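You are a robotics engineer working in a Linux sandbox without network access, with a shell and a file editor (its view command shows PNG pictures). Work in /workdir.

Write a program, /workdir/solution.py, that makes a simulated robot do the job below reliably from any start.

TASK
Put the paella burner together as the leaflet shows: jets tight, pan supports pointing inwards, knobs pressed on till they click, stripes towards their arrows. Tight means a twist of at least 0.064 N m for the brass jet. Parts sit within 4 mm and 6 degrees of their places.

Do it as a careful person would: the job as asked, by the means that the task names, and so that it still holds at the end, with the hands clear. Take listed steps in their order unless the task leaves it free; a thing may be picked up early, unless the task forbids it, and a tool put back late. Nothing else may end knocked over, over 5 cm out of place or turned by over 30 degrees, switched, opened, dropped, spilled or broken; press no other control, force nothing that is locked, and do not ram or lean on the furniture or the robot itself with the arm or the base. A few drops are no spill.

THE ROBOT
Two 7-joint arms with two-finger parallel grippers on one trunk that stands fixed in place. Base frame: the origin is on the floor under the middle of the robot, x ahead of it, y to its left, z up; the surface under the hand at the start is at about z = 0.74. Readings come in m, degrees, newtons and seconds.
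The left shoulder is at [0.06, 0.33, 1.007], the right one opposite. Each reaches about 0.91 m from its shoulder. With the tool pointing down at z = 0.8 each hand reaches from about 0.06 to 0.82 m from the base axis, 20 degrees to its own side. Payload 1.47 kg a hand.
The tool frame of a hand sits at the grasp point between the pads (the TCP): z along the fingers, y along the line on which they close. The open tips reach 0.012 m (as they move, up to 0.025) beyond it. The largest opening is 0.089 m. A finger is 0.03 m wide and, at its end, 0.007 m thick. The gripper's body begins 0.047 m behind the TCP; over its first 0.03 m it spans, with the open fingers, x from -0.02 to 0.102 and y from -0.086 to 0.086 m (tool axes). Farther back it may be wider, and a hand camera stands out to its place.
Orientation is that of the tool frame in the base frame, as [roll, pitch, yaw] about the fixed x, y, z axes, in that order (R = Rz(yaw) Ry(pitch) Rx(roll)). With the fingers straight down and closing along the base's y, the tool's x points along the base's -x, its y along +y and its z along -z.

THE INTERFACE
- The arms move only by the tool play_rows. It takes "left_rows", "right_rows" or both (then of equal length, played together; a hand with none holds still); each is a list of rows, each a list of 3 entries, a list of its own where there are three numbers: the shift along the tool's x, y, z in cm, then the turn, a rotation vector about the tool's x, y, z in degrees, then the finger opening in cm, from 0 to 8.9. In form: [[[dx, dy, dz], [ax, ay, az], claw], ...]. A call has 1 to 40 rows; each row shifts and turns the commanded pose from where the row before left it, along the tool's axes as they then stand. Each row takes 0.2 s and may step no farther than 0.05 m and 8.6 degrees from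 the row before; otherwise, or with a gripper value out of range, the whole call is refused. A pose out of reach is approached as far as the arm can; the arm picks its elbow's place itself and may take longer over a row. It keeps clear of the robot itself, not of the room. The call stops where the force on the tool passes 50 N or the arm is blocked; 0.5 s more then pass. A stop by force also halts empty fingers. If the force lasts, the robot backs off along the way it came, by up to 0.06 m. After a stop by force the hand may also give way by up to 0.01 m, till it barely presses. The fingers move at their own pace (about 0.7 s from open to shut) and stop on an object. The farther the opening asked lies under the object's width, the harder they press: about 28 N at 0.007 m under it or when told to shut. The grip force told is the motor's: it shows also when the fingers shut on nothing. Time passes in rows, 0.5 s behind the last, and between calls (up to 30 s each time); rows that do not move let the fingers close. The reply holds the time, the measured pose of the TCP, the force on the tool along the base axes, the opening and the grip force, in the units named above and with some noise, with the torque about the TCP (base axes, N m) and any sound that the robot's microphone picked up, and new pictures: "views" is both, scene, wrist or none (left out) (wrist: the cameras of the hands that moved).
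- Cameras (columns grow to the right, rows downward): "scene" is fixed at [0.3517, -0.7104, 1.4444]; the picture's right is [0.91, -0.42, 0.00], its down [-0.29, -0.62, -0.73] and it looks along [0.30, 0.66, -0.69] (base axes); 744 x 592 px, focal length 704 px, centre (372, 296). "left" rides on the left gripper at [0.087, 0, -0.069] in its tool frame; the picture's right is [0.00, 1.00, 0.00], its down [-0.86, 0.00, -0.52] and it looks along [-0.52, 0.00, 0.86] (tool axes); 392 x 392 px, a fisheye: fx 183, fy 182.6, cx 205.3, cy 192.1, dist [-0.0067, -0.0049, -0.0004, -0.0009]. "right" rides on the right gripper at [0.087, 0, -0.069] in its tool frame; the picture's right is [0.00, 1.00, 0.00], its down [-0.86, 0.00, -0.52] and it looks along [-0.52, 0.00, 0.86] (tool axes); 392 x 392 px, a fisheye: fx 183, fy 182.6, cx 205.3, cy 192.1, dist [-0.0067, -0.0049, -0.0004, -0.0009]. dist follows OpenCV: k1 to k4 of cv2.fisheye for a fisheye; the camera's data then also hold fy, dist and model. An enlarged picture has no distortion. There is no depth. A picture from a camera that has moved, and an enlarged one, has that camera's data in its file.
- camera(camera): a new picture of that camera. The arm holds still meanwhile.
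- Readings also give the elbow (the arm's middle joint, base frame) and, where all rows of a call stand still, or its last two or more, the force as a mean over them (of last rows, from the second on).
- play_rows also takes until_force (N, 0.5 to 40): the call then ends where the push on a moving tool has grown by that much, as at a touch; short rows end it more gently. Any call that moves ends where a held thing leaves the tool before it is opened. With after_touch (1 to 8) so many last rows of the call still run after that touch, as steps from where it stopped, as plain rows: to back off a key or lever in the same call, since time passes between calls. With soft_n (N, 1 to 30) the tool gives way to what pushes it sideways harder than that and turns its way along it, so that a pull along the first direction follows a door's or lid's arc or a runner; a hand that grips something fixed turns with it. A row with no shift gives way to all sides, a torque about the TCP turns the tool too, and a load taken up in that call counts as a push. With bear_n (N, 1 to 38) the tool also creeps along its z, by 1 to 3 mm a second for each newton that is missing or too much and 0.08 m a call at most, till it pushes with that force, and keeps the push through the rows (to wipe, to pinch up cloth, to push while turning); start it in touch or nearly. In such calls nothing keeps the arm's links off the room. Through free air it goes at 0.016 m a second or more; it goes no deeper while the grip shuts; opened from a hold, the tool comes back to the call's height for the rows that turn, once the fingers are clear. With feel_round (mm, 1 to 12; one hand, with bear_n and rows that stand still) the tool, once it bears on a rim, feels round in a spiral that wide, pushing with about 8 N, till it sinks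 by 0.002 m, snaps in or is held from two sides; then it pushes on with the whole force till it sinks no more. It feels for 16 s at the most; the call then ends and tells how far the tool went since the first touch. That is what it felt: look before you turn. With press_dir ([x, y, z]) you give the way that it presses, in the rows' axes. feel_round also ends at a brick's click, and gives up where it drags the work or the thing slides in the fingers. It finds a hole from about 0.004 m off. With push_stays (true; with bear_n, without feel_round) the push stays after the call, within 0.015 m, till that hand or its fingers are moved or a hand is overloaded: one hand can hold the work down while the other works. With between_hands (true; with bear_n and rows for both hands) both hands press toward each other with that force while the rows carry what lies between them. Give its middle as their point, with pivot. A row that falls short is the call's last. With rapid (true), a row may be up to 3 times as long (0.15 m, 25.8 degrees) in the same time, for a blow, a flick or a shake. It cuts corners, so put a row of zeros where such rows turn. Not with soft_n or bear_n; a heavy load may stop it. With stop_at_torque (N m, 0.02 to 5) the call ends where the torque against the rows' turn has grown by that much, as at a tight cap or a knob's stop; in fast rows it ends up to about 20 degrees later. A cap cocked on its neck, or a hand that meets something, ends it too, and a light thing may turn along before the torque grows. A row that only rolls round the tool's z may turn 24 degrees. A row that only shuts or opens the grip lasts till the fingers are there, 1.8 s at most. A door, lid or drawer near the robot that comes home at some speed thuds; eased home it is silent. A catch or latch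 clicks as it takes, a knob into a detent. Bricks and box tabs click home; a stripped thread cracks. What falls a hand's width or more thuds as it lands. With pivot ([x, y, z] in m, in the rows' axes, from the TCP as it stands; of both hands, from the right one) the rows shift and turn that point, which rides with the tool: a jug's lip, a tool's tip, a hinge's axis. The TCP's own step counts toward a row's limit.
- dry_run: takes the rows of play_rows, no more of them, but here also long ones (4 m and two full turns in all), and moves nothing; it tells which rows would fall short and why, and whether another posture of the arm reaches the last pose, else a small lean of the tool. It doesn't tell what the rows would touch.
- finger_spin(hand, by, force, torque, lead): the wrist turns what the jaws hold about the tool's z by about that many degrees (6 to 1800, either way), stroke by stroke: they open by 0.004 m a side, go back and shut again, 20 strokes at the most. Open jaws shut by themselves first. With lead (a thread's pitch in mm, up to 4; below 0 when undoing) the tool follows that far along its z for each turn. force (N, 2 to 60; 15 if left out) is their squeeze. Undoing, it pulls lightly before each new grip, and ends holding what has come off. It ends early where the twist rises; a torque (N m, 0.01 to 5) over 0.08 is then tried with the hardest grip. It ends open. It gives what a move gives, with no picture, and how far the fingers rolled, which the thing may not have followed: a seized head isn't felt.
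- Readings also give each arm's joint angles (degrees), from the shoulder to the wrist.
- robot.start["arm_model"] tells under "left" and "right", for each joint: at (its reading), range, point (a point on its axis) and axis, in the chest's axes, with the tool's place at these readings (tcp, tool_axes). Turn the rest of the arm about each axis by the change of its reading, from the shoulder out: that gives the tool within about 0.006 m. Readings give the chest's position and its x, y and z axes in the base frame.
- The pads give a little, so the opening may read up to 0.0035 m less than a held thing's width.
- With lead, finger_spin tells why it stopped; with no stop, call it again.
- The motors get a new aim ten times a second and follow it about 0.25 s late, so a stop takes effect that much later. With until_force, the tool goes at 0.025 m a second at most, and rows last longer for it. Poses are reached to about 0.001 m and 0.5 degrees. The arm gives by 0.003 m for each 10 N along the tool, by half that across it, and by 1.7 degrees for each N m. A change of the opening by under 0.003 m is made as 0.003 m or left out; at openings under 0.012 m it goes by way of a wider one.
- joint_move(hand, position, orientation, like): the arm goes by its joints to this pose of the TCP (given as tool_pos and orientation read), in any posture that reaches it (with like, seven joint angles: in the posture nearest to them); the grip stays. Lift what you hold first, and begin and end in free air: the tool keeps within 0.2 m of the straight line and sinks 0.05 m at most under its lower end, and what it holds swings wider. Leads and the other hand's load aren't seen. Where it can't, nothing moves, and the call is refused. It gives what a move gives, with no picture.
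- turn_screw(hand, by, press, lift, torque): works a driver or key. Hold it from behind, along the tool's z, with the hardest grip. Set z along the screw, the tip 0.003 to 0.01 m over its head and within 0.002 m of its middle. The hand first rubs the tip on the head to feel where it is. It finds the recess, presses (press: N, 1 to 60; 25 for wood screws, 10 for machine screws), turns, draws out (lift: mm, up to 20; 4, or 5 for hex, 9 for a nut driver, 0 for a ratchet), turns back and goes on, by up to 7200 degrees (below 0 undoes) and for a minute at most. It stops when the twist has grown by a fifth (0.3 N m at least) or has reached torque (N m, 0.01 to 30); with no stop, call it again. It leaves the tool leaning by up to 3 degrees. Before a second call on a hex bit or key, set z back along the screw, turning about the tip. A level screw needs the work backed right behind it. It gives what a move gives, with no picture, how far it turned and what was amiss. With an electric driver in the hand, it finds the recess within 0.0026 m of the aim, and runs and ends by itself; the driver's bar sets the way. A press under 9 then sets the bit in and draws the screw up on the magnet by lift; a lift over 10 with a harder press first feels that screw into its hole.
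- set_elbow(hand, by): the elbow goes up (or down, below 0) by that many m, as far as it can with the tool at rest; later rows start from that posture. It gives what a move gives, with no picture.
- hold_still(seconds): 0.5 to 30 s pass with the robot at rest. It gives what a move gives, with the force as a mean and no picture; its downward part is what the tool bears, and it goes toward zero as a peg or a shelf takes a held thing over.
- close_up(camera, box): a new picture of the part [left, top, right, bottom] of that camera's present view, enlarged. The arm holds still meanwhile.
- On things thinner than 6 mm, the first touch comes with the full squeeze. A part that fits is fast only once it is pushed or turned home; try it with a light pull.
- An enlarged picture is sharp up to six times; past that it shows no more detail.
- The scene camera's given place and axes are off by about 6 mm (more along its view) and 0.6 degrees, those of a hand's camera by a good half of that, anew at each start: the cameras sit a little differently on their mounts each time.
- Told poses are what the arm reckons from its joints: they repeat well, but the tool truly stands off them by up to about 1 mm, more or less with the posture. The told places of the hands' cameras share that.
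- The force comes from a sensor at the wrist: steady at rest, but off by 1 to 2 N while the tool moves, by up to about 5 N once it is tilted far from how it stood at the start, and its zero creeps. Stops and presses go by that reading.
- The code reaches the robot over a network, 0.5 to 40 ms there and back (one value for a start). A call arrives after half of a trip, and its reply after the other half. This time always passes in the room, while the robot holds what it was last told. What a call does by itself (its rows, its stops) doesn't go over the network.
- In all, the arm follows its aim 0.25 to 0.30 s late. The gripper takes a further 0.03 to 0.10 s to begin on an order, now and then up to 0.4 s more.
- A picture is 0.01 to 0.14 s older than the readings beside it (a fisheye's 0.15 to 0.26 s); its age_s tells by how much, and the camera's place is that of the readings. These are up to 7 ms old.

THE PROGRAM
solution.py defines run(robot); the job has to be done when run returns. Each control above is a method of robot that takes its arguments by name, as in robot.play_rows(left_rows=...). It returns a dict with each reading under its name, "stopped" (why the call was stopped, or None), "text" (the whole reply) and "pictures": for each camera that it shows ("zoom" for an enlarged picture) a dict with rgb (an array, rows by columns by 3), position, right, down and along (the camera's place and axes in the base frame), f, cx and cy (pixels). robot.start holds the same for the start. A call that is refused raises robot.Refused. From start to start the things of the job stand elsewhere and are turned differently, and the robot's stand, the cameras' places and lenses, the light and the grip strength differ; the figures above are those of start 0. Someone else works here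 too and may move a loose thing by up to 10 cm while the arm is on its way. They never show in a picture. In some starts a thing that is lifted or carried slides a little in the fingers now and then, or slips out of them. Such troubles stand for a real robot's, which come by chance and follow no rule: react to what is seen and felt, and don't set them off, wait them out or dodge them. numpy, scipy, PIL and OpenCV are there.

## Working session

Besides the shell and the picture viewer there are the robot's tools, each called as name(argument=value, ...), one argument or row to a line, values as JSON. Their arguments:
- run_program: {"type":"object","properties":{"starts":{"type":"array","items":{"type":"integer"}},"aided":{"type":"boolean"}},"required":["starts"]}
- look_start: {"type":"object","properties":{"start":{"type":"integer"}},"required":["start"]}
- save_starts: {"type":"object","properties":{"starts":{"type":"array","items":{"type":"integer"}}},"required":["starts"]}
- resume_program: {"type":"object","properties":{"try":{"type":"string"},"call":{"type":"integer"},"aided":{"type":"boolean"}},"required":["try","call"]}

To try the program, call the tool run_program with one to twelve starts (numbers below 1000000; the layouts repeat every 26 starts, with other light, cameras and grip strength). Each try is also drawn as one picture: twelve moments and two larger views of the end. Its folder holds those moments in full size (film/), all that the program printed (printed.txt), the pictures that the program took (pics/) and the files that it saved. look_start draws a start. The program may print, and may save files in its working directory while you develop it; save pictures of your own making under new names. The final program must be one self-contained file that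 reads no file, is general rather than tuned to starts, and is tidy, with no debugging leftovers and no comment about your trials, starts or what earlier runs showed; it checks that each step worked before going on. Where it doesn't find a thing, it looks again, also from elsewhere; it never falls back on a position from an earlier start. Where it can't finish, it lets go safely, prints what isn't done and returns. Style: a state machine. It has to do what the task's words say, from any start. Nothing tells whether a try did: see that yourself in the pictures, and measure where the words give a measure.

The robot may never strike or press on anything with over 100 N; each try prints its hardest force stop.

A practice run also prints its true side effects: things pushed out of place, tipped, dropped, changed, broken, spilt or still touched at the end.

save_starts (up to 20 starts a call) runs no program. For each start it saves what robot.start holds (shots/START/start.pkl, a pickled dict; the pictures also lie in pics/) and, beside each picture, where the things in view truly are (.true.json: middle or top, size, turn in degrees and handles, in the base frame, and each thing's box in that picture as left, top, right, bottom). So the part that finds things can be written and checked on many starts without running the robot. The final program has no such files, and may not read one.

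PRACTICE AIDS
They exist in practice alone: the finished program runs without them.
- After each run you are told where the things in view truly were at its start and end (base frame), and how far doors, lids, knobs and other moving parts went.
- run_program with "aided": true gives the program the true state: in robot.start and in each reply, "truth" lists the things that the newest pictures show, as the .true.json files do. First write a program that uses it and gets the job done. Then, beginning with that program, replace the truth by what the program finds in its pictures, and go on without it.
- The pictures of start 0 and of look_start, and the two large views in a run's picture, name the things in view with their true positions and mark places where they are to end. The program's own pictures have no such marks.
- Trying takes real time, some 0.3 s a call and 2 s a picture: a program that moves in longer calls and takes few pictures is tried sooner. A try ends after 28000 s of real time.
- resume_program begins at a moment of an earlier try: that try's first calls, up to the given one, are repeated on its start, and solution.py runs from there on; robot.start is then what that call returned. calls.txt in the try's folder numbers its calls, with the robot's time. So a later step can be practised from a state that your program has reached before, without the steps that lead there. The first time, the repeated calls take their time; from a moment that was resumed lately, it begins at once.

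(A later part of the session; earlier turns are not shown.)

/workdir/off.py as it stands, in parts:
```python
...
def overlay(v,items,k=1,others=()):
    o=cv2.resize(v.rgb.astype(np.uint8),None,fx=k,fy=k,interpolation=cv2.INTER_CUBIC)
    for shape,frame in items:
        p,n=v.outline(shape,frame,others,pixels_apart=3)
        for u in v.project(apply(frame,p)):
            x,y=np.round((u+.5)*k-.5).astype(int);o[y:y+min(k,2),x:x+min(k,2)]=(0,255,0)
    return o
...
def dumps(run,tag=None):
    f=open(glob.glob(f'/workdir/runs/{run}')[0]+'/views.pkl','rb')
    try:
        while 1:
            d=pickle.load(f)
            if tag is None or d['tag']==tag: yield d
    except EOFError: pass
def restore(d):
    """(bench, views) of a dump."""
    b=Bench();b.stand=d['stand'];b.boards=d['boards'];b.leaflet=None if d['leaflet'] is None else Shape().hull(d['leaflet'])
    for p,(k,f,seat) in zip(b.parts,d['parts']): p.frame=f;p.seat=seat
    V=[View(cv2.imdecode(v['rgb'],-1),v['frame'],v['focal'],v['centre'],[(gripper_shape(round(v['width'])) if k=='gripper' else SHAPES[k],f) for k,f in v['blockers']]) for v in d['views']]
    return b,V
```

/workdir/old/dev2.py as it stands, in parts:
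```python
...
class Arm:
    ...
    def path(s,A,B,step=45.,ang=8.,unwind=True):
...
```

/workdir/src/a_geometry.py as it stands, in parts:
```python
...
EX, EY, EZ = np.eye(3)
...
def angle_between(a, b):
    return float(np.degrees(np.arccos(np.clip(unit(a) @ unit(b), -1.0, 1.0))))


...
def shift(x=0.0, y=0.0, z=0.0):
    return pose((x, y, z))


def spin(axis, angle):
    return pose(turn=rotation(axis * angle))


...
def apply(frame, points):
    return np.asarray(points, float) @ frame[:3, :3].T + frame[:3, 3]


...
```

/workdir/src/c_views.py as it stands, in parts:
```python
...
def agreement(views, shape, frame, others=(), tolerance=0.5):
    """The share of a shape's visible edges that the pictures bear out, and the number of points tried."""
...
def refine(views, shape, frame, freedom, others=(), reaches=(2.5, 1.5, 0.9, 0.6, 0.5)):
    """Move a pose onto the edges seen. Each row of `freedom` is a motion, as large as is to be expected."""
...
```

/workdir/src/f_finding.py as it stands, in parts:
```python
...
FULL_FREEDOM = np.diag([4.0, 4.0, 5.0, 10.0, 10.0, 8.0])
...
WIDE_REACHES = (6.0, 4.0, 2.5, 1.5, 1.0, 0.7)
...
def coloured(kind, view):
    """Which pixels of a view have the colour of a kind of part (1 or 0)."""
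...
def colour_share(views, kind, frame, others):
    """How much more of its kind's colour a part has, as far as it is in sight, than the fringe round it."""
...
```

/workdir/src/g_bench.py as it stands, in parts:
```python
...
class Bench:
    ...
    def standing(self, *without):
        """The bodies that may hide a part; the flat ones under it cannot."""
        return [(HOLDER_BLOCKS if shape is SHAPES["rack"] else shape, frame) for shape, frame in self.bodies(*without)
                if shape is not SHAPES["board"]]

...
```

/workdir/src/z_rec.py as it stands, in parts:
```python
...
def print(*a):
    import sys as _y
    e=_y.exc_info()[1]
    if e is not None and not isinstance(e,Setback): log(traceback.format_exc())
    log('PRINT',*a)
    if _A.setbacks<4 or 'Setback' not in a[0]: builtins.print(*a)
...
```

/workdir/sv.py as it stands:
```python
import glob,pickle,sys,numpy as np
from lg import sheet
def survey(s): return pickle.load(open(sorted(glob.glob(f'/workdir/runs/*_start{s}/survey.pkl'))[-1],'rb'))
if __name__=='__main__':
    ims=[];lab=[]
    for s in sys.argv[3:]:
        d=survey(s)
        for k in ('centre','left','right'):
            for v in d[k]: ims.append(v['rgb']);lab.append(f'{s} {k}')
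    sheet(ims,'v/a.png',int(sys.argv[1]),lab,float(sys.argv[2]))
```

```bash
cd /workdir && cat src/h_grasps.py src/i_planning.py src/z_rec.py
```

```text
# ----------------------------------------------------------------------------------------------
# The ways to hold each part.
# ----------------------------------------------------------------------------------------------

FLOOR_GAP = 1.5         # how far the finger tips stay above what a part lies on


class Grasp(NamedTuple):
    frame: np.ndarray           # the tool's pose in the part's frame
    width: float
    fitting: bool = False       # whether it is exact enough to fit the part with
    cost: float = 0.0
    play: float = 9.0           # how much wider the fingers open to take the part or to let it go

    @property
    def opening(self):
        return round(self.width + self.play)

    @property
    def usual(self):
        """The others are only for getting a part out of a tight spot."""
        return self.fitting or self.cost < 0.3


def pinch(point, head, lean, width, rest=np.eye(4), **traits):
    """The grasp of a resting part that comes down to a point: with the pads' middle or, leaning, with a corner."""
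    edge = PAD_HALF_WIDTH * np.clip(lean / 40.0, -1, 1)
    rise = (PAD_HALF_WIDTH - abs(edge)) * np.sin(np.radians(abs(lean)))
    tool = pointing_down(point + rise * EZ, head, lean) @ shift(x=edge, z=-tip_length(width))
    return Grasp(inverse(rest) @ tool, width, **traits)


def fan(point, head, leans, width, **traits):
    """Grasps at several leans either way, with the camera on either side."""
    return [pinch(point, head + side, lean, width, **traits)
            for side in (0, 180) for lean in sorted({*leans, *(-lean for lean in leans)})]


def all_round(point, closing, width, depth, cost):
    """Grasps from all sides that close along one axis, with the finger tips so far beyond a point."""
    frame = pose(point, swing(EY, closing))
    return [Grasp(frame @ spin(EY, angle) @ spin(EZ, side) @ shift(z=depth - tip_length(width)), width, cost=cost)
            for angle in range(0, 360, 15) for side in (0, 180)]


def under(rest, point, gap=FLOOR_GAP):
    """The place just over the floor under a point of a resting part."""
    return apply(rest, point) * (1, 1, 0) + gap * EZ


def round_the_middle(grasp):
    """Whether the pads reach well past the axis of a round part, along enough of its length."""
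    x, _, z = apply(inverse(grasp.frame), np.outer(np.arange(0.5, 20.0), EZ)).T
    return np.sum((np.abs(x) < PAD_HALF_WIDTH) & (z < tip_length(grasp.width) - 4.5)) >= 6


def round_grasps(kind, width, length, tucks):
    """From above, slantwise to stand the part up, and across or end to end to move it as it lies."""
    rest, is_collar, shallow = RESTS[kind][1], kind == "collar", width / 2 - 5.5
    grasps = [pinch((0, 0, 6), 0, lean, width, fitting=is_collar or lean == 0) for lean in (0, 15, -15, 30)]
    for higher, tuck in itertools.product((0.0, 2.0, 4.0), tucks):
        corner = under(rest, EZ * (FLOOR_GAP + 2 * PAD_HALF_WIDTH * np.sin(np.radians(tuck))), FLOOR_GAP + higher)
        grasps += [pinch(corner, 0, 90 - tuck, width, rest, fitting=is_collar and not higher, cost=0.2 * higher)]
    grasps += fan(under(rest, 12 * EZ), 0, (0, 15, 30), width, rest=rest)
    for end, skew, lean in itertools.product(np.arange(-17.5, 14, 3.5), (0, -9, 9, -18, 18), (0, 8, 16)):
        point = under(rest, (12 + end) * EZ, max(shallow - 0.3 * lean, FLOOR_GAP))
        grasps += filter(round_the_middle, fan(point, skew, [lean], width, rest=rest, play=7.0 + 0.35 * abs(skew),
                                               cost=0.4 + 0.03 * abs(end) + 0.08 * abs(skew)))
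    for aside in (-9, 0, 9):
        grasps += fan(under(rest, (0, aside, length / 2), shallow), 90, (0, 12), length, rest=rest, cost=0.6)
    grasps += fan(under(rest, EZ * length / 2), 90, (30, 45), length, rest=rest, cost=0.8)
    for roll, height in itertools.product((0, -14, 14, -28, 28), (6, 12, 18)):
        grasps += all_round(height * EZ, toward(90 + roll), width, 5.0, cost=0.8 + 0.04 * abs(roll))
    return grasps


def ring_grasps(radius):
    """By the block, or by the tube just to move the ring. Far from the heavy block it tips in the fingers."""
    grasps = fan((-radius, 0, 3), 90, (0, 12, 24), 23.6, fitting=True)
    bow = PAD_HALF_WIDTH ** 2 / (2 * (radius - 9.0))
    for rest, angle in itertools.product((shift(), UPSIDE_DOWN), range(-135, 136, 45)):
        point = apply(rest, (radius - bow / 2) * toward(angle)) * (1, 1, 0) + apply(rest, 9 * EZ) - 6 * EZ
        grasps += fan(point, heading(point) + 90, (0, 20), 18.0 + bow, rest=rest,
                      cost=0.25 + (radius / 92 * (135 - abs(angle)) / 60) ** 2)
    return grasps


def support_grasps():
    """By the faces or end to end, slantwise to stand up one that lies, and any way to free a fallen one."""
    *flat, back = RESTS["support"]
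    grasps = fan((-4, 0, 46), 0, (0, 15, 30, 42), 9.4, fitting=True)
    grasps += [Grasp(pointing_down((-24, 0, 70), head, lean) @ shift(z=12 - tip_length(63.2)), 63.2, True, 0.1)
               for head in (90, -90) for lean in (0, 15, -15, 30, -30, 42)]
    for rest in flat:
        grasps += fan(under(rest, 38 * EZ), 90, (0, 20), 15.4, rest=rest)
        grasps += [pinch(under(rest, (-24, 0, 67)), heading(-side * rest[:3, 2]), side * lean, 63.2, rest,
                         fitting=True, cost=0.3) for side, lean in ((1, 45), (1, 56), (-1, 36))]
    grasps += [pinch(under(back, (0, 0, 58)), heading(-side * back[:3, 2]), side * lean, 9.4, back,
                     fitting=True, cost=0.2) for side, lean in ((1, 45), (1, 56), (-1, 36))]
    grasps += fan(under(back, 48 * EZ), 0, (0, 20), 9.4, rest=back)
    for point in ((0, 0, 28), (0, 0, 50), (-8, 0, 64), (-30, 0, 70)):
        grasps += all_round(point, EY, 9.4, 6.0, cost=0.5)
    for point, closing, width in (((0, 0, 22), EX, 15.4), ((0, 0, 36), EX, 15.4), ((-33, 0, 68), EZ, 14.2)):
        grasps += all_round(point, closing, width, 2.5, cost=0.7)
    return grasps


def knob_grasps():
    """By the ridge, or by the rim just to move the knob or to right it."""
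    grasps = fan((0, 0, 11), 0, (0, 15, 30), 9.6, fitting=True)
    grasps += [pinch((0, 0, 2), head, lean, 30.0, cost=0.25) for head in range(0, 360, 20) for lean in (0, 15)]
    for rest in RESTS["knob"][1:]:
        grasps += fan(under(rest, 6 * EZ), 90, (0, 20, 38, 48, 58), 30.0, rest=rest, cost=0.25)
    for point, closing, width in ((5 * EZ, EX, 30.0), (5 * EZ, EY, 30.0), (17 * EZ, EY, 9.6)):
        grasps += all_round(point, closing, width, 5.0, cost=0.7)
    return grasps


def passes(kind, grasp):
    """Whether the open hand gets to a grasp without meeting the part itself."""
    points = apply(inverse(grasp.frame), part_skin(kind))
    return gripper_shape(grasp.opening, True).gap(np.vstack([points + back * EZ for back in (0, 20, 40)]), 2.0) > 0.5


GRASPS = {kind: [grasp for grasp in grasps if passes(kind, grasp)] for kind, grasps in {
    "jet": round_grasps("jet", 15.6, 33.6, tucks=(32,)),
    "collar": round_grasps("collar", 24.0, 24.0, tucks=(32, 42)),
    **{kind: ring_grasps(radius) for kind, radius in RING_RADIUS.items()},
    "support": support_grasps(),
    "knob": knob_grasps(),
}.items()}


# ----------------------------------------------------------------------------------------------
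# Planning: which arm takes a part how, and where it sets it down on the way to its seat.
# ----------------------------------------------------------------------------------------------

@functools.lru_cache(maxsize=None)
def gripper_skin(opening):
    """The fingers, and all the rest of the hand, as points in the tool frame."""
    hulls = gripper_shape(opening, camera=True).hulls
    wrist = Shape().lathe([(45, -300), (45, -150)]).hulls
    return skin([h for h in hulls if h[:, 2].max() > 0], 5.0), skin([h for h in hulls if h[:, 2].max() <= 0] + wrist, 14.0)


class Terrain:
    """The heights of some bodies over the table, in cells of a millimetre."""

    CORNER, SIZE = np.array([280, -760]), np.array([840, 1640])

    def __init__(self, bodies):
        self.layers = {0: np.full(self.SIZE, TABLE_LEVEL, np.float32)}
        for shape, frame in bodies:
            frame = shift(*-self.CORNER) @ frame
            for (planes, _, _), corners in zip(shape.pieces, shape.hulls):
                self.add(planes @ inverse(frame), apply(frame, corners))

    def add(self, planes, corners):
        low, high = (np.clip(end[:2], 0, self.SIZE).astype(int) for end in (corners.min(0), corners.max(0) + 2))
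        cells = self.layers[0][low[0]:high[0], low[1]:high[1]]
        if cells.size:
            outline = cv2.convexHull(((corners[:, :2] - low)[:, ::-1] * 16).astype(np.int32))
            inside = cv2.fillConvexPoly(np.zeros(cells.shape, np.uint8), outline, 1, shift=4) > 0
            x, y = np.ogrid[low[0]:high[0], low[1]:high[1]]
            top = np.min([-(a * x + b * y + d) / c for a, b, c, d in planes if c > 0.2], 0)
            cells[inside] = np.maximum(cells, np.minimum(top, corners[:, 2].max()))[inside]

    def depth(self, frames, points, margin=0):
        """For many poses of some points, how far they sink into what is within `margin` of them sideways."""
        if margin not in self.layers:
            self.layers[margin] = cv2.dilate(self.layers[0], cv2.getStructuringElement(cv2.MORPH_ELLIPSE, (2 * margin + 1,) * 2))
        depths = [np.zeros(0)]
        for first in range(0, len(frames), 500):
            x, y, z = (frames[first:first + 500, :3] @ np.c_[points, np.ones(len(points))].T).transpose(1, 0, 2)
            row, column = ((v - c + 0.5).astype(int).clip(0, s - 1) for v, c, s in zip((x, y), self.CORNER, self.SIZE))
            depths.append((self.layers[margin][row, column] - z).max(1))
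        return np.concatenate(depths)

    def crowding(self, tools, opening):
        """The cost of coming down to each tool pose: infinite where the hand would hit something."""
        (fingers, hand), costs = gripper_skin(opening), np.zeros(len(tools))
        for cost, (near_fingers, near_hand, above_hand) in ((np.inf, (2, 4, 1)), (0.6, (4, 8, 4)), (0.2, (8, 16, 8))):
            free = np.flatnonzero(costs == 0)
            costs[free[self.depth(tools[free], fingers, near_fingers) > 0.5]] = cost
            free = np.flatnonzero(costs == 0)
            costs[free[self.depth(tools[free], hand, near_hand) > -above_hand]] = cost
        return costs


def alike(kind, frame):
    """All the poses that are one and the same for a part."""
    if lying(kind, frame):
        return [frame] + [frame @ shift(z=24.0) @ spin(EX, 180.0)] * (kind == "collar")
    return [frame @ spin(EZ, angle) for angle in range(0, 360, 15 if kind in ROUND else 360)]


class Move(NamedTuple):
    """One part taken by one arm from `source` to `target` or, where that is None, to the other hand."""
    cost: float
    part: Part
    arm: Arm
    grasp: Grasp
    source: np.ndarray
    target: np.ndarray
    fits: bool          # whether the target is the part's seat, and no stop on the way


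class Planner:
    """Finds the cheapest chain of picks for one part, on the bench as it is but for the `ignored` parts."""

    def __init__(self, bench, arms, part, ignored=()):
        self.bench, self.arms, self.part, self.kind = bench, arms, part, part.kind
        self.terrain = Terrain(bench.bodies(part, *ignored))
        self.loose = Terrain([(p.shape, p.frame) for p in bench.loose() if p is not part and p not in ignored])

    def uncovered(self, frame, margin=0):
        """Whether the part would have no loose part over it or in its way."""
        return self.loose.depth(frame[None], part_skin(self.kind), margin)[0] < 5.0

    def stops(self):
        """The poses in which the part can be set down for a while, with the cost of each."""
        bench, stops = self.bench, []
        if self.kind == "support":
            turns = (0, 180) if bench.next_seat()[0] == "support" else (180,)
            frames = [bench.seat("support", n) @ spin(EZ, turn) for n in bench.vacant("support") for turn in turns]
            stops += [(frame, 0.1) for frame in frames if self.uncovered(frame, 3)]
        spots = [board @ shift(x, y, BOARD_THICKNESS) for board in bench.boards.values()
                 for x in range(-135, 136, 45) for y in range(-110, 111, 44)]
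        spots += [bench.stand @ shift(x, y, DISH_FLOOR) for x in range(-90, 91, 30) for y in range(-90, 91, 30)
                  if np.hypot(x, y) < 105 and self.kind in ("jet", "collar", "knob")]
        spots += [shift(*p.frame[:2, 3], bench.floor(p.middle)) for p in bench.loose() if p.kind in RING_RADIUS]
        for rest in RESTS.get(self.kind, [shift()]):
            turns = [0] if self.kind in ROUND and not lying(self.kind, rest) else range(0, 360, 30)
            frames = np.array([spot @ spin(EZ, turn) @ rest for spot in spots for turn in turns])
            frames = frames[self.terrain.depth(frames, part_skin(self.kind), 6) < 1.0]
            stops += [(frame, 3.0 * (self.kind == "support")) for frame in frames if self.steady(frame)]
        return stops

    def steady(self, frame):
        """Whether enough of what is under the part holds it up."""
        middle = middle_of(SHAPES[self.kind], frame)
        level = self.bench.floor(middle)
        feet = [middle + RING_RADIUS.get(self.kind, 20.0) * toward(angle) for angle in range(0, 360, 45)]
        return sum(self.bench.floor(foot) >= level for foot in feet) >= (5 if self.kind in RING_RADIUS else 8)

    def costs(self, frames, grasps):
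        """The cost of each arm and grasp at each of some poses, and a look-up of the pose alike that gives it."""
        groups = [alike(self.kind, frame) for frame in frames]
        flat = np.array([frame for group in groups for frame in group])
        table = np.zeros((len(flat), len(self.arms), len(grasps)))
        for n, grasp in enumerate(grasps):
            tools = flat @ grasp.frame
            table[:, :, n] = np.stack([arm.effort(tools) for arm in self.arms], 1) + grasp.cost / 2
            some = np.isfinite(table[:, :, n]).any(1)
            table[some, :, n] += self.terrain.crowding(tools[some], grasp.opening)[:, None]
        tables = np.split(table, np.cumsum([len(group) for group in groups])[:-1])
        return np.array([t.min(0) for t in tables]), lambda place, a, g: groups[place][tables[place][:, a, g].argmin()]

    def openings(self):
        """The ways to take the part from where it is, as (cost, arm, grasp, pose of the part)."""
        ways = []
        for usual in (True, False) if self.uncovered(self.part.frame) else ():
            grasps = [g for g in GRASPS[self.kind] if g.usual == usual and not any(g is f for f in self.part.failed)]
            if grasps and not any(way[0] < 0.8 for way in ways):
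                (costs,), source = self.costs([self.part.frame], grasps)
                found = [(costs[a, g], self.arms[a], grasps[g], source(0, a, g)) for a, g in np.argwhere(costs < np.inf)]
                ways += sorted(found, key=lambda way: way[0])[:None if usual else 20]
        return ways

    def route(self, ways, goals, fitting):
        """The first move, in one of the ways to take the part, towards the cheapest (pose, cost) goal; or None."""
        if not ways or not goals:
            return None
        usual = [grasp for grasp in GRASPS[self.kind] if grasp.usual]
        grasps = usual + [way[2] for way in ways if not any(way[2] is grasp for grasp in usual)]
        indices = [(self.arms.index(arm), [g is grasp for g in grasps].index(True)) for _, arm, grasp, _ in ways]
        ends, end_pose = self.costs([frame for frame, _ in goals], grasps)
        ends += np.array([cost for _, cost in goals])[:, None, None]
        ends[:, :, [fitting and not grasp.fitting for grasp in grasps]] = np.inf
        onward = direct = ends.min(0)
        roundabout = np.isfinite(direct).any() and min(way[0] + direct[i] for way, i in zip(ways, indices)) > 1.2
        stops = self.stops() if roundabout else []
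        if stops:
            table, stop_pose = self.costs([frame for frame, _ in stops], grasps)
            retake = table[:, :, :len(usual)] + np.array([1.0 + cost for _, cost in stops])[:, None, None]
            for _ in range(4):
                by_stop = table + (retake + onward[:, :len(usual)]).min((1, 2))[:, None, None]
                onward = np.minimum(direct, by_stop.min(0))
        (cost, arm, grasp, source), (a, g) = min(zip(ways, indices), key=lambda pair: pair[0][0] + onward[pair[1]])
        if np.isinf(onward[a, g]):
            return None
        last = direct[a, g] <= onward[a, g]
        target = end_pose(ends[:, a, g].argmin(), a, g) if last else stop_pose(by_stop[:, a, g].argmin(), a, g)
        return Move(cost + onward[a, g], self.part, arm, grasp, source, target, last and fitting)

    def to_seat(self, number):
        """The first move towards a seat. A ring that is upside down or a knob that lies is first righted."""
        seat, ways = self.bench.seat(self.kind, number), self.openings()
        if self.kind in RING_RADIUS and self.part.frame[2, 2] < 0:
            block = -RING_RADIUS[self.kind] * EX
            moves = [Move(cost, self.part, arm, grasp, source, None, False) for cost, arm, grasp, source in ways
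                     if grasp.frame[2, 2] > 0.99 and np.linalg.norm((grasp.frame[:3, 3] - block)[:2]) > 55.0]
            return min(moves, key=lambda move: move.cost, default=None)
        if ways and self.kind == "knob" and self.part.frame[2, 2] < 0.6:
            spots = [frame for frame, _ in self.stops() if frame[2, 2] > 0.9]
            return self.route(ways, [(spot @ shift(z=11.0) @ spin(EX, tilt), 1.0) for spot in spots for tilt in (-30, 30)], False)
        return self.route(ways, [(seat, 0.0)] * self.uncovered(seat, 2).item(), True)

    def from_hand(self, arm, frame):
        """The move that takes a ring by its block out of the other hand, with the camera to the front."""
        square = [grasp for grasp in GRASPS[self.kind] if grasp.fitting and grasp.frame[2, 2] < -0.99]
        grasp = max(square, key=lambda grasp: (frame @ grasp.frame)[0, 0])
        return self.route([(0.0, arm, grasp, frame)], [(self.bench.seat(self.kind, 0), 0.0)], True)

    def aside(self, places):
        """The first move that takes the part well away from some places."""
        ways, goals = self.openings(), []
        for frame, cost in self.stops() if ways else ():
            points = apply(frame, SHAPES[self.kind].corners[::8])
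            apart = min([300.0, *(np.linalg.norm((points - place)[:, :2], axis=1).min() for place in places)])
            goals += [(frame, cost + 60.0 / apart)] if apart > 60.0 else []
        return self.route(ways, goals, False)


def next_move(bench, arms):
    """The move that best serves the next seat: of a part for it, or else of one that is in its way. Or None."""
    kind, number = bench.next_seat()
    parts = [part for part in bench.loose() if part.kind == kind]
    moves, tried = [move for move in (Planner(bench, arms, part).to_seat(number) for part in parts) if move], []
    for count in (1, 2, 3):
        for part in parts if not moves else ():
            places = [part.middle, middle_of(part.shape, bench.seat(kind, number))]
            apart = lambda other: min(np.linalg.norm((other.middle - place)[:2]) for place in places)
            near = [p for p in sorted(bench.loose(), key=apart) if p is not part and apart(p) < 190.0][:5]
            for blockers in itertools.combinations(near, count):
                if not any(enough <= {part, *blockers} for enough in tried):
                    freed = Planner(bench, arms, part, blockers).to_seat(number)
                    asides = [Planner(bench, arms, blocker).aside(places) for blocker in blockers] if freed else []
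                    moves += [move._replace(cost=move.cost + freed.cost) for move in asides if move]
                    tried += [{part, *blockers}] * bool(freed)
    return min(moves, key=lambda move: move.cost, default=None)

import pickle,builtins,time as _time,traceback
np.set_printoptions(precision=1,suppress=True,linewidth=250)
_f=open('log.txt','w');_v=open('views.pkl','wb')
def log(*a): builtins.print(*[str(x).replace('  ',' ').replace('  ',' ').replace('[ ','[').replace(' ]',']') for x in a],file=_f,flush=True)
def print(*a):
    import sys as _y
    e=_y.exc_info()[1]
    if e is not None and not isinstance(e,Setback): log(traceback.format_exc())
    log('PRINT',*a)
    if _A.setbacks<4 or 'Setback' not in a[0]: builtins.print(*a)
def _pack(d):
    d=dict(d)
    if d.get('pictures'): d['pictures']={k:{**p,'rgb':cv2.imencode('.png',np.asarray(p['rgb']))[1]} for k,p in d['pictures'].items()}
    return d
class Recorder:
    def __init__(s,robot):
        s._r=robot;s.start=robot.start;s.Refused=robot.Refused;s._o=open('calls.pkl','wb');pickle.dump(('start',{},_pack(robot.start)),s._o);s.n=0;s.truth=[];s.t=0
    def __getattr__(s,name):
        def call(**k):
            try: d=getattr(s._r,name)(**k)
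            except s._r.Refused as e:
                pickle.dump((name,k,str(e)),s._o);log('REFUSED',name,e);raise
            s.n+=1;pickle.dump((name,k,_pack(d)),s._o);s._o.flush();s.t=d.get('time',s.t)
            if name=='close_up': s.truth=d.get('truth') or []
            side=k.get('hand') or ('left' if 'left_rows' in k else 'right' if 'right_rows' in k else None)
            if side and side+'_tool_pos' in d:
                ex=' | '.join(l for l in d['text'].split('\n') if not l.startswith(('time','left_','right_','chest','left joints','right joints')))
                ex=ex.replace("the commanded pose now lies on the row's line, as far along as the tool got",'').replace('the force on the tool changed by as much as was asked','TOUCH')
                log(f"  #{s.n} {d['time']:.0f}s {side[0]} {name[:4]}{len(k.get(side+'_rows',[]))}",' '.join(f'{a[:5]}={b}' for a,b in k.items() if 'rows' not in a and a not in('hand','press_dir','like','position','orientation')),
                    (1000*np.array(d[side+'_tool_pos'])).round(1),'q',np.round(d[side+'_joint angles']).astype(int),f"w{1000*d[side+'_width']:.1f} f",np.array(d[side+'_ft_force']),ex)
            return d
        return call
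_KIND={'brass jet':'jet','air collar':'collar','gas knob':'knob','pan support':'support','small burner ring':'small ring','large burner ring':'large ring'}
def _mid(kind,f): return apply(f,{'jet':[0,0,17],'collar':[0,0,12],'knob':[0,0,12],'support':[-24,0,38]}.get(kind,[0,0,9]))
def _err(kind,f):
    if f is None: return 'None'
    o=f"{_mid(kind,f)} t{angle_between(f[:3,2],EZ):.0f} h{heading(f[:3,2] if lying(kind,f) else f[:3,0]):.0f}"
    T=[t for t in _R.truth if _KIND.get(t['name'])==kind]
    if T:
        t=min(T,key=lambda t:np.linalg.norm(np.array(t['centre'])*1000-_mid(kind,f)))
        o+=f" TRUTH d{np.array(t['centre'])*1000-_mid(kind,f)} t{t.get('tilt')} y{t.get('yaw')}"
    return o
def _hook(cls,name,after):
    f=getattr(cls,name)
    def g(self,*a,**k):
        r=f(self,*a,**k);after(self,r,*a,**k);return r
    setattr(cls,name,g)
def _bodies(B): return [(next((k for k,v in SHAPES.items() if v is s),'holders' if s is HOLDER_BLOCKS else s.corners if len(s.hulls)==1 else 'gripper'),f) for s,f in B]
def _dump(tag,views,**k):
    b=_A.bench
    pickle.dump(dict(tag=tag,n=_R.n,views=[dict(rgb=cv2.imencode('.png',v.rgb.round().astype(np.uint8))[1],frame=v.frame,focal=v.focal,centre=v.centre,blockers=_bodies(v.blockers),width=getattr(v,'_w',89)) for v in views],truth=_R.truth,
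        stand=b.stand,boards=b.boards,leaflet=b.leaflet and b.leaflet.corners,parts=[(p.kind,p.frame,p.seat) for p in b.parts],mistaken=b.mistaken,**k),_v);_v.flush()
_seen=[]
def _saw(arm,v,*a,**k): v._w=arm.width;_seen.append(v);del _seen[:-8]
_hook(Arm,'look',_saw)
def _rc(b,r,views,part):
    sc,f=r
    log(' STUDY',part.kind,_err(part.kind,f),'moved',(_mid(part.kind,f)-_mid(part.kind,part.frame)),'like',round(sc,2));_dump('study',views,part=b.parts.index(part),result=f)
_hook(Bench,'read_closely',_rc)
def _rp(b,r,views): log(' PARTS',' '.join(p.kind[:2]+(str(p.middle.round().astype(int)) if p.frame is not None else '?') for p in b.parts if p.seat is None));_dump('parts',views)
_hook(Bench,'read_parts',_rp)
def _ms(A,f):
    log(' STAND',apply(inverse(A.bench.stand)@f,apply(inverse(A.bench.stand),A.move.target[:3,3]))-apply(inverse(A.bench.stand),A.move.target[:3,3]),'agree',np.round(agreement(_seen[-1:],SHAPES['stand'],f,A.bench.standing(A.move.part)[1:]),2).tolist());_dump('stand',_seen[-1:],result=f)
_hook(Assembly,'measure_stand',_ms)
def _mh(A,r):
    m=A.move;h=m.arm.load[0][1];p=inverse(m.grasp.frame);c=middle_of(m.part.shape,np.eye(4))
    log(' HOLD d',apply(h,c)-apply(p,c),'r',rotation_vector(h[:3,:3]@p[:3,:3].T),'agree',np.round(agreement(_seen[-1:],m.part.shape,m.arm.tool@h),2).tolist(),'nominal:',_err(m.part.kind,m.arm.tool@p));_dump('hold',_seen[-1:],kind=m.part.kind,tool=m.arm.tool,prior=p,result=h)
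_hook(Assembly,'measure_hold',_mh)
def _cf(b,r,views,part): log(' SEATED',r,part.kind,_err(part.kind,part.frame));_dump('inspect',views,part=b.parts.index(part))
_hook(Bench,'confirm',_cf)
def _state(name):
    f=getattr(Assembly,name)
    def g(A):
        m=A.move
        if name=='pick': log(f"== {_R.t:.0f}s PICK {m.part.kind} {m.arm.side} g{[g is m.grasp for g in GRASPS[m.part.kind]].index(True)} cost {m.cost:.1f} fits {m.fits} -> {_err(m.part.kind,m.target).split(' TRUTH')[0]}")
        elif name not in('choose','study','carry','place','inspect'): log(f'= {name}')
        r=f(A)
        if name in('place','press'): log(' LEVEL',(m.arm.tool@inverse(m.grasp.frame)-A.goal)[:3,3])
        if name=='calibrate': log(' CAL',A.bench.stand[:3,3],round(heading(A.bench.stand[:3,0]),1),A.arms[1].bias)
        return r
    setattr(Assembly,name,g)
for _n in 'locate_stand calibrate survey search pick hand_over place press tighten inspect recover final_check finish'.split(): _state(_n)
_s=open('states.pkl','wb')
def _snap(A):
    b=A.bench
    pickle.dump(dict(n=_R.n,arms=[(a.mount,a.bias,a.opening,a.lens['rgb'].shape) for a in A.arms],lens=[{k:v for k,v in a.lens.items() if k!='rgb'} for a in A.arms],stand=b.stand,boards=b.boards,leaflet=b.leaflet and b.leaflet.corners,
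        parts=[(p.frame,p.seat,p.sure,[a.side for a in p.studied_by]) for p in b.parts],start={k:v for k,v in _R.start.items() if k not in('pictures','truth','text','arm_model')}),_s);_s.flush()
_choose=Assembly.choose
def _ch(A): _snap(A);return _choose(A)
Assembly.choose=_ch
_RESUME=None
_DROPS=None
def _resumed(R):
    import base64
    d=pickle.loads(base64.b64decode(_RESUME));now=R.start
    R.start={**d['start'],'pictures':{s:{**l,'rgb':np.zeros(a[3],np.uint8)} for s,l,a in zip(('left','right'),d['lens'],d['arms'])}}
    A=Assembly(R);b=A.bench;A.stand_known=True
    for a,(m,bi,o,_) in zip(A.arms,d['arms']): a.mount,a.bias,a.opening,a.reply=m,bi,o,now
    b.stand,b.boards,b.leaflet=d['stand'],d['boards'],None if d['leaflet'] is None else Shape().hull(d['leaflet'])
    for p,(f,seat,sure,st) in zip(b.parts,d['parts']): p.frame,p.seat,p.sure,p.studied_by=f,seat,sure,[a for a in A.arms if a.side in st]
    A.locate_stand=A.choose
    return A
_play=Arm.play
def _dropping(arm,poses,**o):
    m=_A.move
    if _DROPS and arm.load and not o and len(poses)>9 and m.source is not None and np.linalg.norm((poses[-1]-poses[0])[:2,3])>120 and _left.get(m.part.kind,0)>0 and _rng.random()<0.6:
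        _left[m.part.kind]-=1;k=int(_rng.integers(2,min(len(poses)-4,36)));ps=poses[:k+2];log('FORCED DROP',m.part.kind,ps[k][:3,3])
        steps=[inverse(a)@b for a,b in zip([arm.tool,*ps],ps)]
        rows=[[(s[:3,3]/10).tolist(),rotation_vector(s[:3,:3]).tolist(),0.0 if i<k-1 else min(8.8,arm.width/10+1.2)] for i,s in enumerate(steps)]
        arm.reply=arm.robot.play_rows(**{arm.side+'_rows':rows});return _play(arm,[arm.tool])
    return _play(arm,poses,**o)
Arm.play=_dropping
def run(robot):
    global _R,_A,_rng,_left
    _R=Recorder(robot);_A=_resumed(_R) if _RESUME else Assembly(_R);t0=_time.time()
    _left=dict(_DROPS or {});_rng=np.random.default_rng(int(abs(robot.start['left_tool_pos'][0]*1e5+robot.start['right_tool_pos'][1]*1e6)))
    try: _A.run()
    except Exception: log(traceback.format_exc());builtins.print(traceback.format_exc()[-300:])
    log(f'END {_R.t:.0f}s sim, {_time.time()-t0:.0f}s real, cpu {_time.process_time():.0f}, calls {_R.n}')
```

```bash
cd /workdir && cat plan_test.py off.py; cat /tmp/h1.py /tmp/g4.py; cat par.sh; nproc; free -g | head -2; ls runs | tail -30 | tr '\n' ' '
```

```text
import sys; sys.path.insert(0,'/workdir')
from off import *
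class R:
    start=pickle.load(open('/workdir/shots/0/start.pkl','rb'))
def load(s):
    st,(boards,leaf),parts=pickle.load(open(f'/workdir/v/bench{s}.pkl','rb'))
    b=Bench();b.stand=st;b.boards=boards;b.leaflet=None if leaf is None else Shape().hull(leaf)
    for p,(k,f) in zip(b.parts,parts): p.frame=f
    return b
arms=[Arm(R,'left'),Arm(R,'right')]
if __name__=='__main__':
  for s in map(int,sys.argv[1:]):
    b=load(s);o=f'{s}';t0=time.time();n=0;tm=0
    while b.next_seat() and n<45:
        k,num=b.next_seat();t1=time.time();m=next_move(b,arms);n+=1;tm=max(tm,time.time()-t1)
        if not m:
            o+=f' STUCK:{k}';p=[p for p in b.loose() if p.kind==k][0];p.seat=num;p.frame=b.seat(k,num);continue
        fit=m.fits
        gi=[i for i,g in enumerate(GRASPS[m.part.kind]) if g is m.grasp][0]
        o+=f" {m.part.kind[:2]}{m.arm.side[0].upper()}{gi}"+(f"!{m.cost:.1f}" if fit else '*' if m.part.kind!=k else '')
        m.part.frame=tidy(m.part.kind,m.target)
        if fit: m.part.seat=num
    print(o,f'n{n} {time.time()-t0:.0f}s/{tm:.0f}',flush=True)
import glob,time,sys,json
for f in sorted(glob.glob('/workdir/src/[a-y]_*.py')): exec(compile(open(f).read(),f,'exec'))
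from sv import survey
from lg import sheet
from truth import things as true_things
np.set_printoptions(precision=1,suppress=True,linewidth=170)
def mk(v,w=89): return View(v['rgb'],v['frame'].copy(),v['focal'],v['centre'],[(gripper_shape(w),v['tool'])])
def overlay(v,items,k=1,others=()):
    o=cv2.resize(v.rgb.astype(np.uint8),None,fx=k,fy=k,interpolation=cv2.INTER_CUBIC)
    for shape,frame in items:
        p,n=v.outline(shape,frame,others,pixels_apart=3)
        for u in v.project(apply(frame,p)):
            x,y=np.round((u+.5)*k-.5).astype(int);o[y:y+min(k,2),x:x+min(k,2)]=(0,255,0)
    return o
def true_stand(s):
    t=[t for t in true_things(s) if t['name']=='burner stand'][0]
    return pose([t['centre'][0]*1000,t['centre'][1]*1000,740])@spin(EZ,t['yaw']+90)@shift(x=23)
import pickle
def overviews(s):
    """All five overviews, re-referenced to the true frame via the offline calibration."""
    d=survey(s);cal=pickle.load(open(f'/workdir/v/cal{s}.pkl','rb'));out=[];S=true_stand(s)
    for key,side in (('centre','left'),('left','left'),('right','right')):
        F,m=cal[side]
        for w in d[key]:
            v=mk({**w,'rgb':w['rgb'][25:-25,25:-25],'centre':w['centre']-25});old=np.eye(4) if key=='centre' else d['mount'+side]
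            cam=pose(v.frame[:3,3],w['tool'][:3,:3]@(spin(EY,-31.1)@spin(EZ,90))[:3,:3])
            v.frame=cam@inverse(old)@m@inverse(cam)@v.frame
            bias=d['Sleft'][:3,3]-d['Sright'][:3,3] if key=='right' else 0
            v.frame[:3,3]+=apply(S,[-23,0,0])-apply(F,[-23,0,0])-bias
            out.append(v)
    return out
KIND={'brass jet':'jet','air collar':'collar','gas knob':'knob','pan support':'support','small burner ring':'small ring','large burner ring':'large ring','ring board':'board','support board':'rack','burner stand':'stand'}
def true_middle(p):
    return apply(p.frame,{'jet':[0,0,17],'collar':[0,0,12],'knob':[0,0,12],'support':[-24,0,38]}.get(p.kind,[0,0,9]))

def calls(run):
    f=open(glob.glob(f'/workdir/runs/{run}')[0]+'/calls.pkl','rb');L=[]
    try:
        while 1:L.append(pickle.load(f))
    except EOFError: pass
    return L
def _unpack(d):
    if isinstance(d,dict) and d.get('pictures'): d={**d,'pictures':{k:{**p,'rgb':cv2.imdecode(p['rgb'],-1)} for k,p in d['pictures'].items()}}
    return d
class Replay:
    class Refused(Exception): pass
    def __init__(s,run): s.L=calls(run);s.start=_unpack(s.L[0][2]);s.n=0
    def __getattr__(s,name):
        def call(**k):
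            s.n+=1;nm,_,d=s.L[s.n];assert nm==name,(s.n,nm,name)
            if isinstance(d,str): raise s.Refused(d)
            return _unpack(d)
        return call
def dumps(run,tag=None):
    f=open(glob.glob(f'/workdir/runs/{run}')[0]+'/views.pkl','rb')
    try:
        while 1:
            d=pickle.load(f)
            if tag is None or d['tag']==tag: yield d
    except EOFError: pass
def restore(d):
    """(bench, views) of a dump."""
    b=Bench();b.stand=d['stand'];b.boards=d['boards'];b.leaflet=None if d['leaflet'] is None else Shape().hull(d['leaflet'])
    for p,(k,f,seat) in zip(b.parts,d['parts']): p.frame=f;p.seat=seat
    V=[View(cv2.imdecode(v['rgb'],-1),v['frame'],v['focal'],v['centre'],[(gripper_shape(round(v['width'])) if k=='gripper' else SHAPES[k],f) for k,f in v['blockers']]) for v in d['views']]
    return b,V
exec(open('/workdir/off.py').read())
import collections
def find_held(views, kind, frame, tool):
    shape, (x, y, z) = SHAPES[kind], tool[:3, :3].T
    lever, sway = middle_of(shape, frame) - tool[:3, 3], SW if kind in RING_RADIUS else 0.3
    freedom = [[*slide, 0, 0, 0] for slide in (FX * x, 0.3 * y, FZ * z)]
    freedom += [[*np.cross(np.radians(turn), lever), *turn] for turn in (sway * x, FP * y, sway * z)]
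    reaches = WIDE_REACHES[1 if kind in RING_RADIUS else 2:]+(0.5,)
    found = [refine(views, shape, shift(z=-slid) @ frame, freedom, (), reaches) for slid in (0, 4, 8, 12)]
    return max(found, key=lambda f: agreement(views, shape, f,tolerance=TOL)[0] - PR * np.linalg.norm((f - tool@inverse(tool)@frame)[:3, 3]))
SW,FX,FZ,FP,PR,TOL=3,1.5,3,3,0.01,0.5
if len(sys.argv)>1: exec(sys.argv[1])
R=collections.defaultdict(list)
for run in sorted(glob.glob('runs/02[12]_*')):
    for d in dumps(run[5:],'hold'):
        b,V=restore(d);k=d['kind'];T=[t for t in d['truth'] if KIND.get(t['name'])==k]
        if not T: continue
        c={'jet':[0,0,17],'collar':[0,0,12],'knob':[0,0,12],'support':[-24,0,38]}.get(k,[0,0,9])
        f0=d['tool']@d['prior'];t=min(T,key=lambda t:np.linalg.norm(np.array(t['centre'])*1000-apply(f0,c)))
        if np.linalg.norm(np.array(t['centre'])*1000-apply(f0,c))>20: continue
        f=find_held(V,k,f0,d['tool'])
        e=[np.array(t['centre'])*1000-apply(g,c) for g in (f0,d['tool']@d['result'],f)]
        a=agreement(V,SHAPES[k],f)[0]
        R[k[-4:]].append([np.linalg.norm(x[:2]) for x in e]+[abs(x[2]) for x in e]+[a])
        if np.abs(e[2]).max()>2.6 or np.abs(e[0]).max()>3.5: print(run[9:],d['n'],k,e[0],e[2],round(a,2),round(angle_between(f[:3,2],EZ)),t['tilt'])
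for k,r in R.items():
    r=np.array(r);print(k,len(r),'xy rms nominal/old/new',np.sqrt((r[:,:3]**2).mean(0)).round(2).tolist(),'z',np.sqrt((r[:,3:6]**2).mean(0)).round(2).tolist(),'agree min/med',r[:,6].min().round(2),np.median(r[:,6]).round(2))
import sys; sys.path.insert(0,'/workdir')
from plan_test import *
D=[d for d in dumps('025_start24','study') if 416<d['n']<440][0]
b,V=restore(D);p=b.parts[D['part']];t0=time.time();sc,f=b.read_closely(V,p);print(round(sc,2),f.round(2)[:3].tolist(),time.time()-t0)
p.frame=f
for q in b.parts:
    if q.kind=='support' and q is not p: b.fit(q)
m=next_move(b,arms);print(m and (m.cost,m.part.kind,m.fits,m.target.round(1)[:3].tolist()))
from PIL import Image
Image.fromarray(np.hstack([cv2.resize(overlay(v,[(p.shape,f)]),(392,392)) for v in V])).save('v/a.png')
#!/bin/bash
export OMP_NUM_THREADS=1 OPENBLAS_NUM_THREADS=1
python $1 $(seq 0 2 25) > /tmp/o1 2>&1 & python $1 $(seq 1 2 25) > /tmp/o2 2>&1; wait; cat /tmp/o1 /tmp/o2 | sort -s -n -k1,1 | sed 's/  */ /g; s/\[ /[/g; s/ \]/]/g'
2
               total        used        free      shared  buff/cache   available
Mem:               3           0           3           0           0           3
022_start14 022_start17 022_start21 022_start22 022_start3 022_start5 022_start6 022_start7 022_start9 023_start1 023_start18 024_start10 024_start11 024_start12 024_start13 024_start14 024_start15 024_start18 024_start19 024_start20 024_start23 024_start24 024_start8 025_start10 025_start14 025_start19 025_start20 025_start21 025_start24 025_start3 
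```

```bash
cd /workdir && cat > /tmp/pt.sh <<'E'
cd /workdir; export OMP_NUM_THREADS=1 OPENBLAS_NUM_THREADS=1
python plan_test.py $(seq 0 2 25) > /tmp/pt1 2>&1 & python plan_test.py $(seq 1 2 25) > /tmp/pt2 2>&1; wait
E
(bash /tmp/pt.sh &) ; sleep 1; python /tmp/g4.py; cat /tmp/g2.py
```

```text
0.82 [[0.06, -1.0, -0.0, 632.04], [-0.28, -0.01, -0.96, -124.05], [0.96, 0.06, -0.28, 805.26]] 20.546345233917236
None
import sys; sys.path.insert(0,'/workdir')
from plan_test import *
out=[]
H=[d for d in dumps('025_start24','hold') if 385<d['n']<412]
for d in (H[0],H[2]):
    b,V=restore(d);out.append(overlay(V[0],[(SHAPES['support'],d['tool']@d['result'])]))
D=[d for d in dumps('025_start24','study') if 416<d['n']<440][0]
b,V=restore(D);out+=[overlay(v,[(SHAPES['support'],D['result'])]) for v in V]
from PIL import Image
Image.fromarray(np.hstack([cv2.resize(o,(392,392)) for o in out])).save('v/a.png')
print(GRASPS['support'][5].frame.round(2)[:3].tolist());print(D['result'].round(2)[:3].tolist())
```

View /workdir/v/a.png

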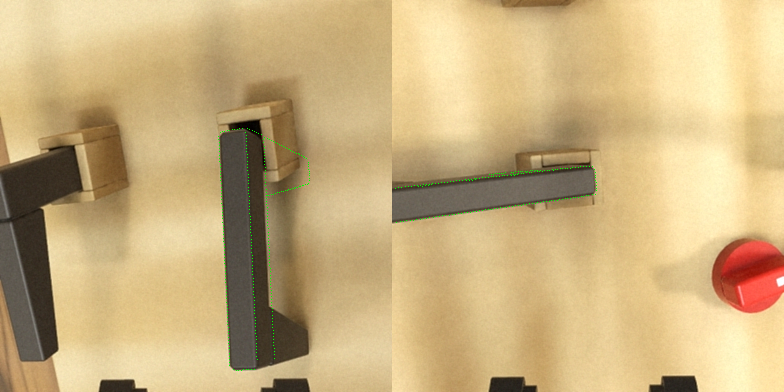

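```bash
cd /workdir && cat > /tmp/g5.py <<'E'
import sys; sys.path.insert(0,'/workdir')
from plan_test import *
D=[d for d in dumps('025_start24','study') if 416<d['n']<440][0]
b,V=restore(D);p=b.parts[D['part']];f=D['result'];others=b.standing(p)
print(p.frame.round(2)[:3].tolist()); print([t for t in D['truth'] if t['name']=='pan support'][0])
out=[]
for nm,turn in [('id',shift())]+[(n,shift(z=38.0) @ spin(axis, 180.0) @ shift(z=-38.0)) for n,axis in zip('xyz',(EX,EY,EZ))]:
    g=refine(V,p.shape,f@turn,FULL_FREEDOM,others,WIDE_REACHES)
    print(nm,np.round(agreement(V,p.shape,g,others,0.9),2).tolist(),round(colour_share(V,'support',g,others),2),round(angle_between(g[:3,2],EZ)),apply(g,p.shape.corners)[:,2].min().round())
    if nm=='x': out=[overlay(v,[(p.shape,g)]) for v in V]
out+=[np.dstack([coloured('support',v)*255]*3).astype(np.uint8) for v in V]
from PIL import Image
Image.fromarray(np.hstack([cv2.resize(o,(330,330)) for o in out])).save('v/a.png')
E
python /tmp/g5.py
```

```text
[[0.0, 1.0, -0.01, 632.04], [-1.0, 0.0, 0.01, -192.01], [0.01, 0.01, 1.0, 785.64]]
{'name': 'pan support', 'centre': [0.703, -0.169, 0.788], 'size': [0.064, 0.01, 0.076], 'yaw': -91.0, 'tilt': 1, 'foot_top_z': [0.749, 0.826]}
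id [0.81, 246.0] 0.8 107 730.0
x [0.93, 282.0] 0.55 71 752.0
y [0.6, 339.0] 0.63 73 776.0
z [0.56, 451.0] 0.48 106 776.0
```

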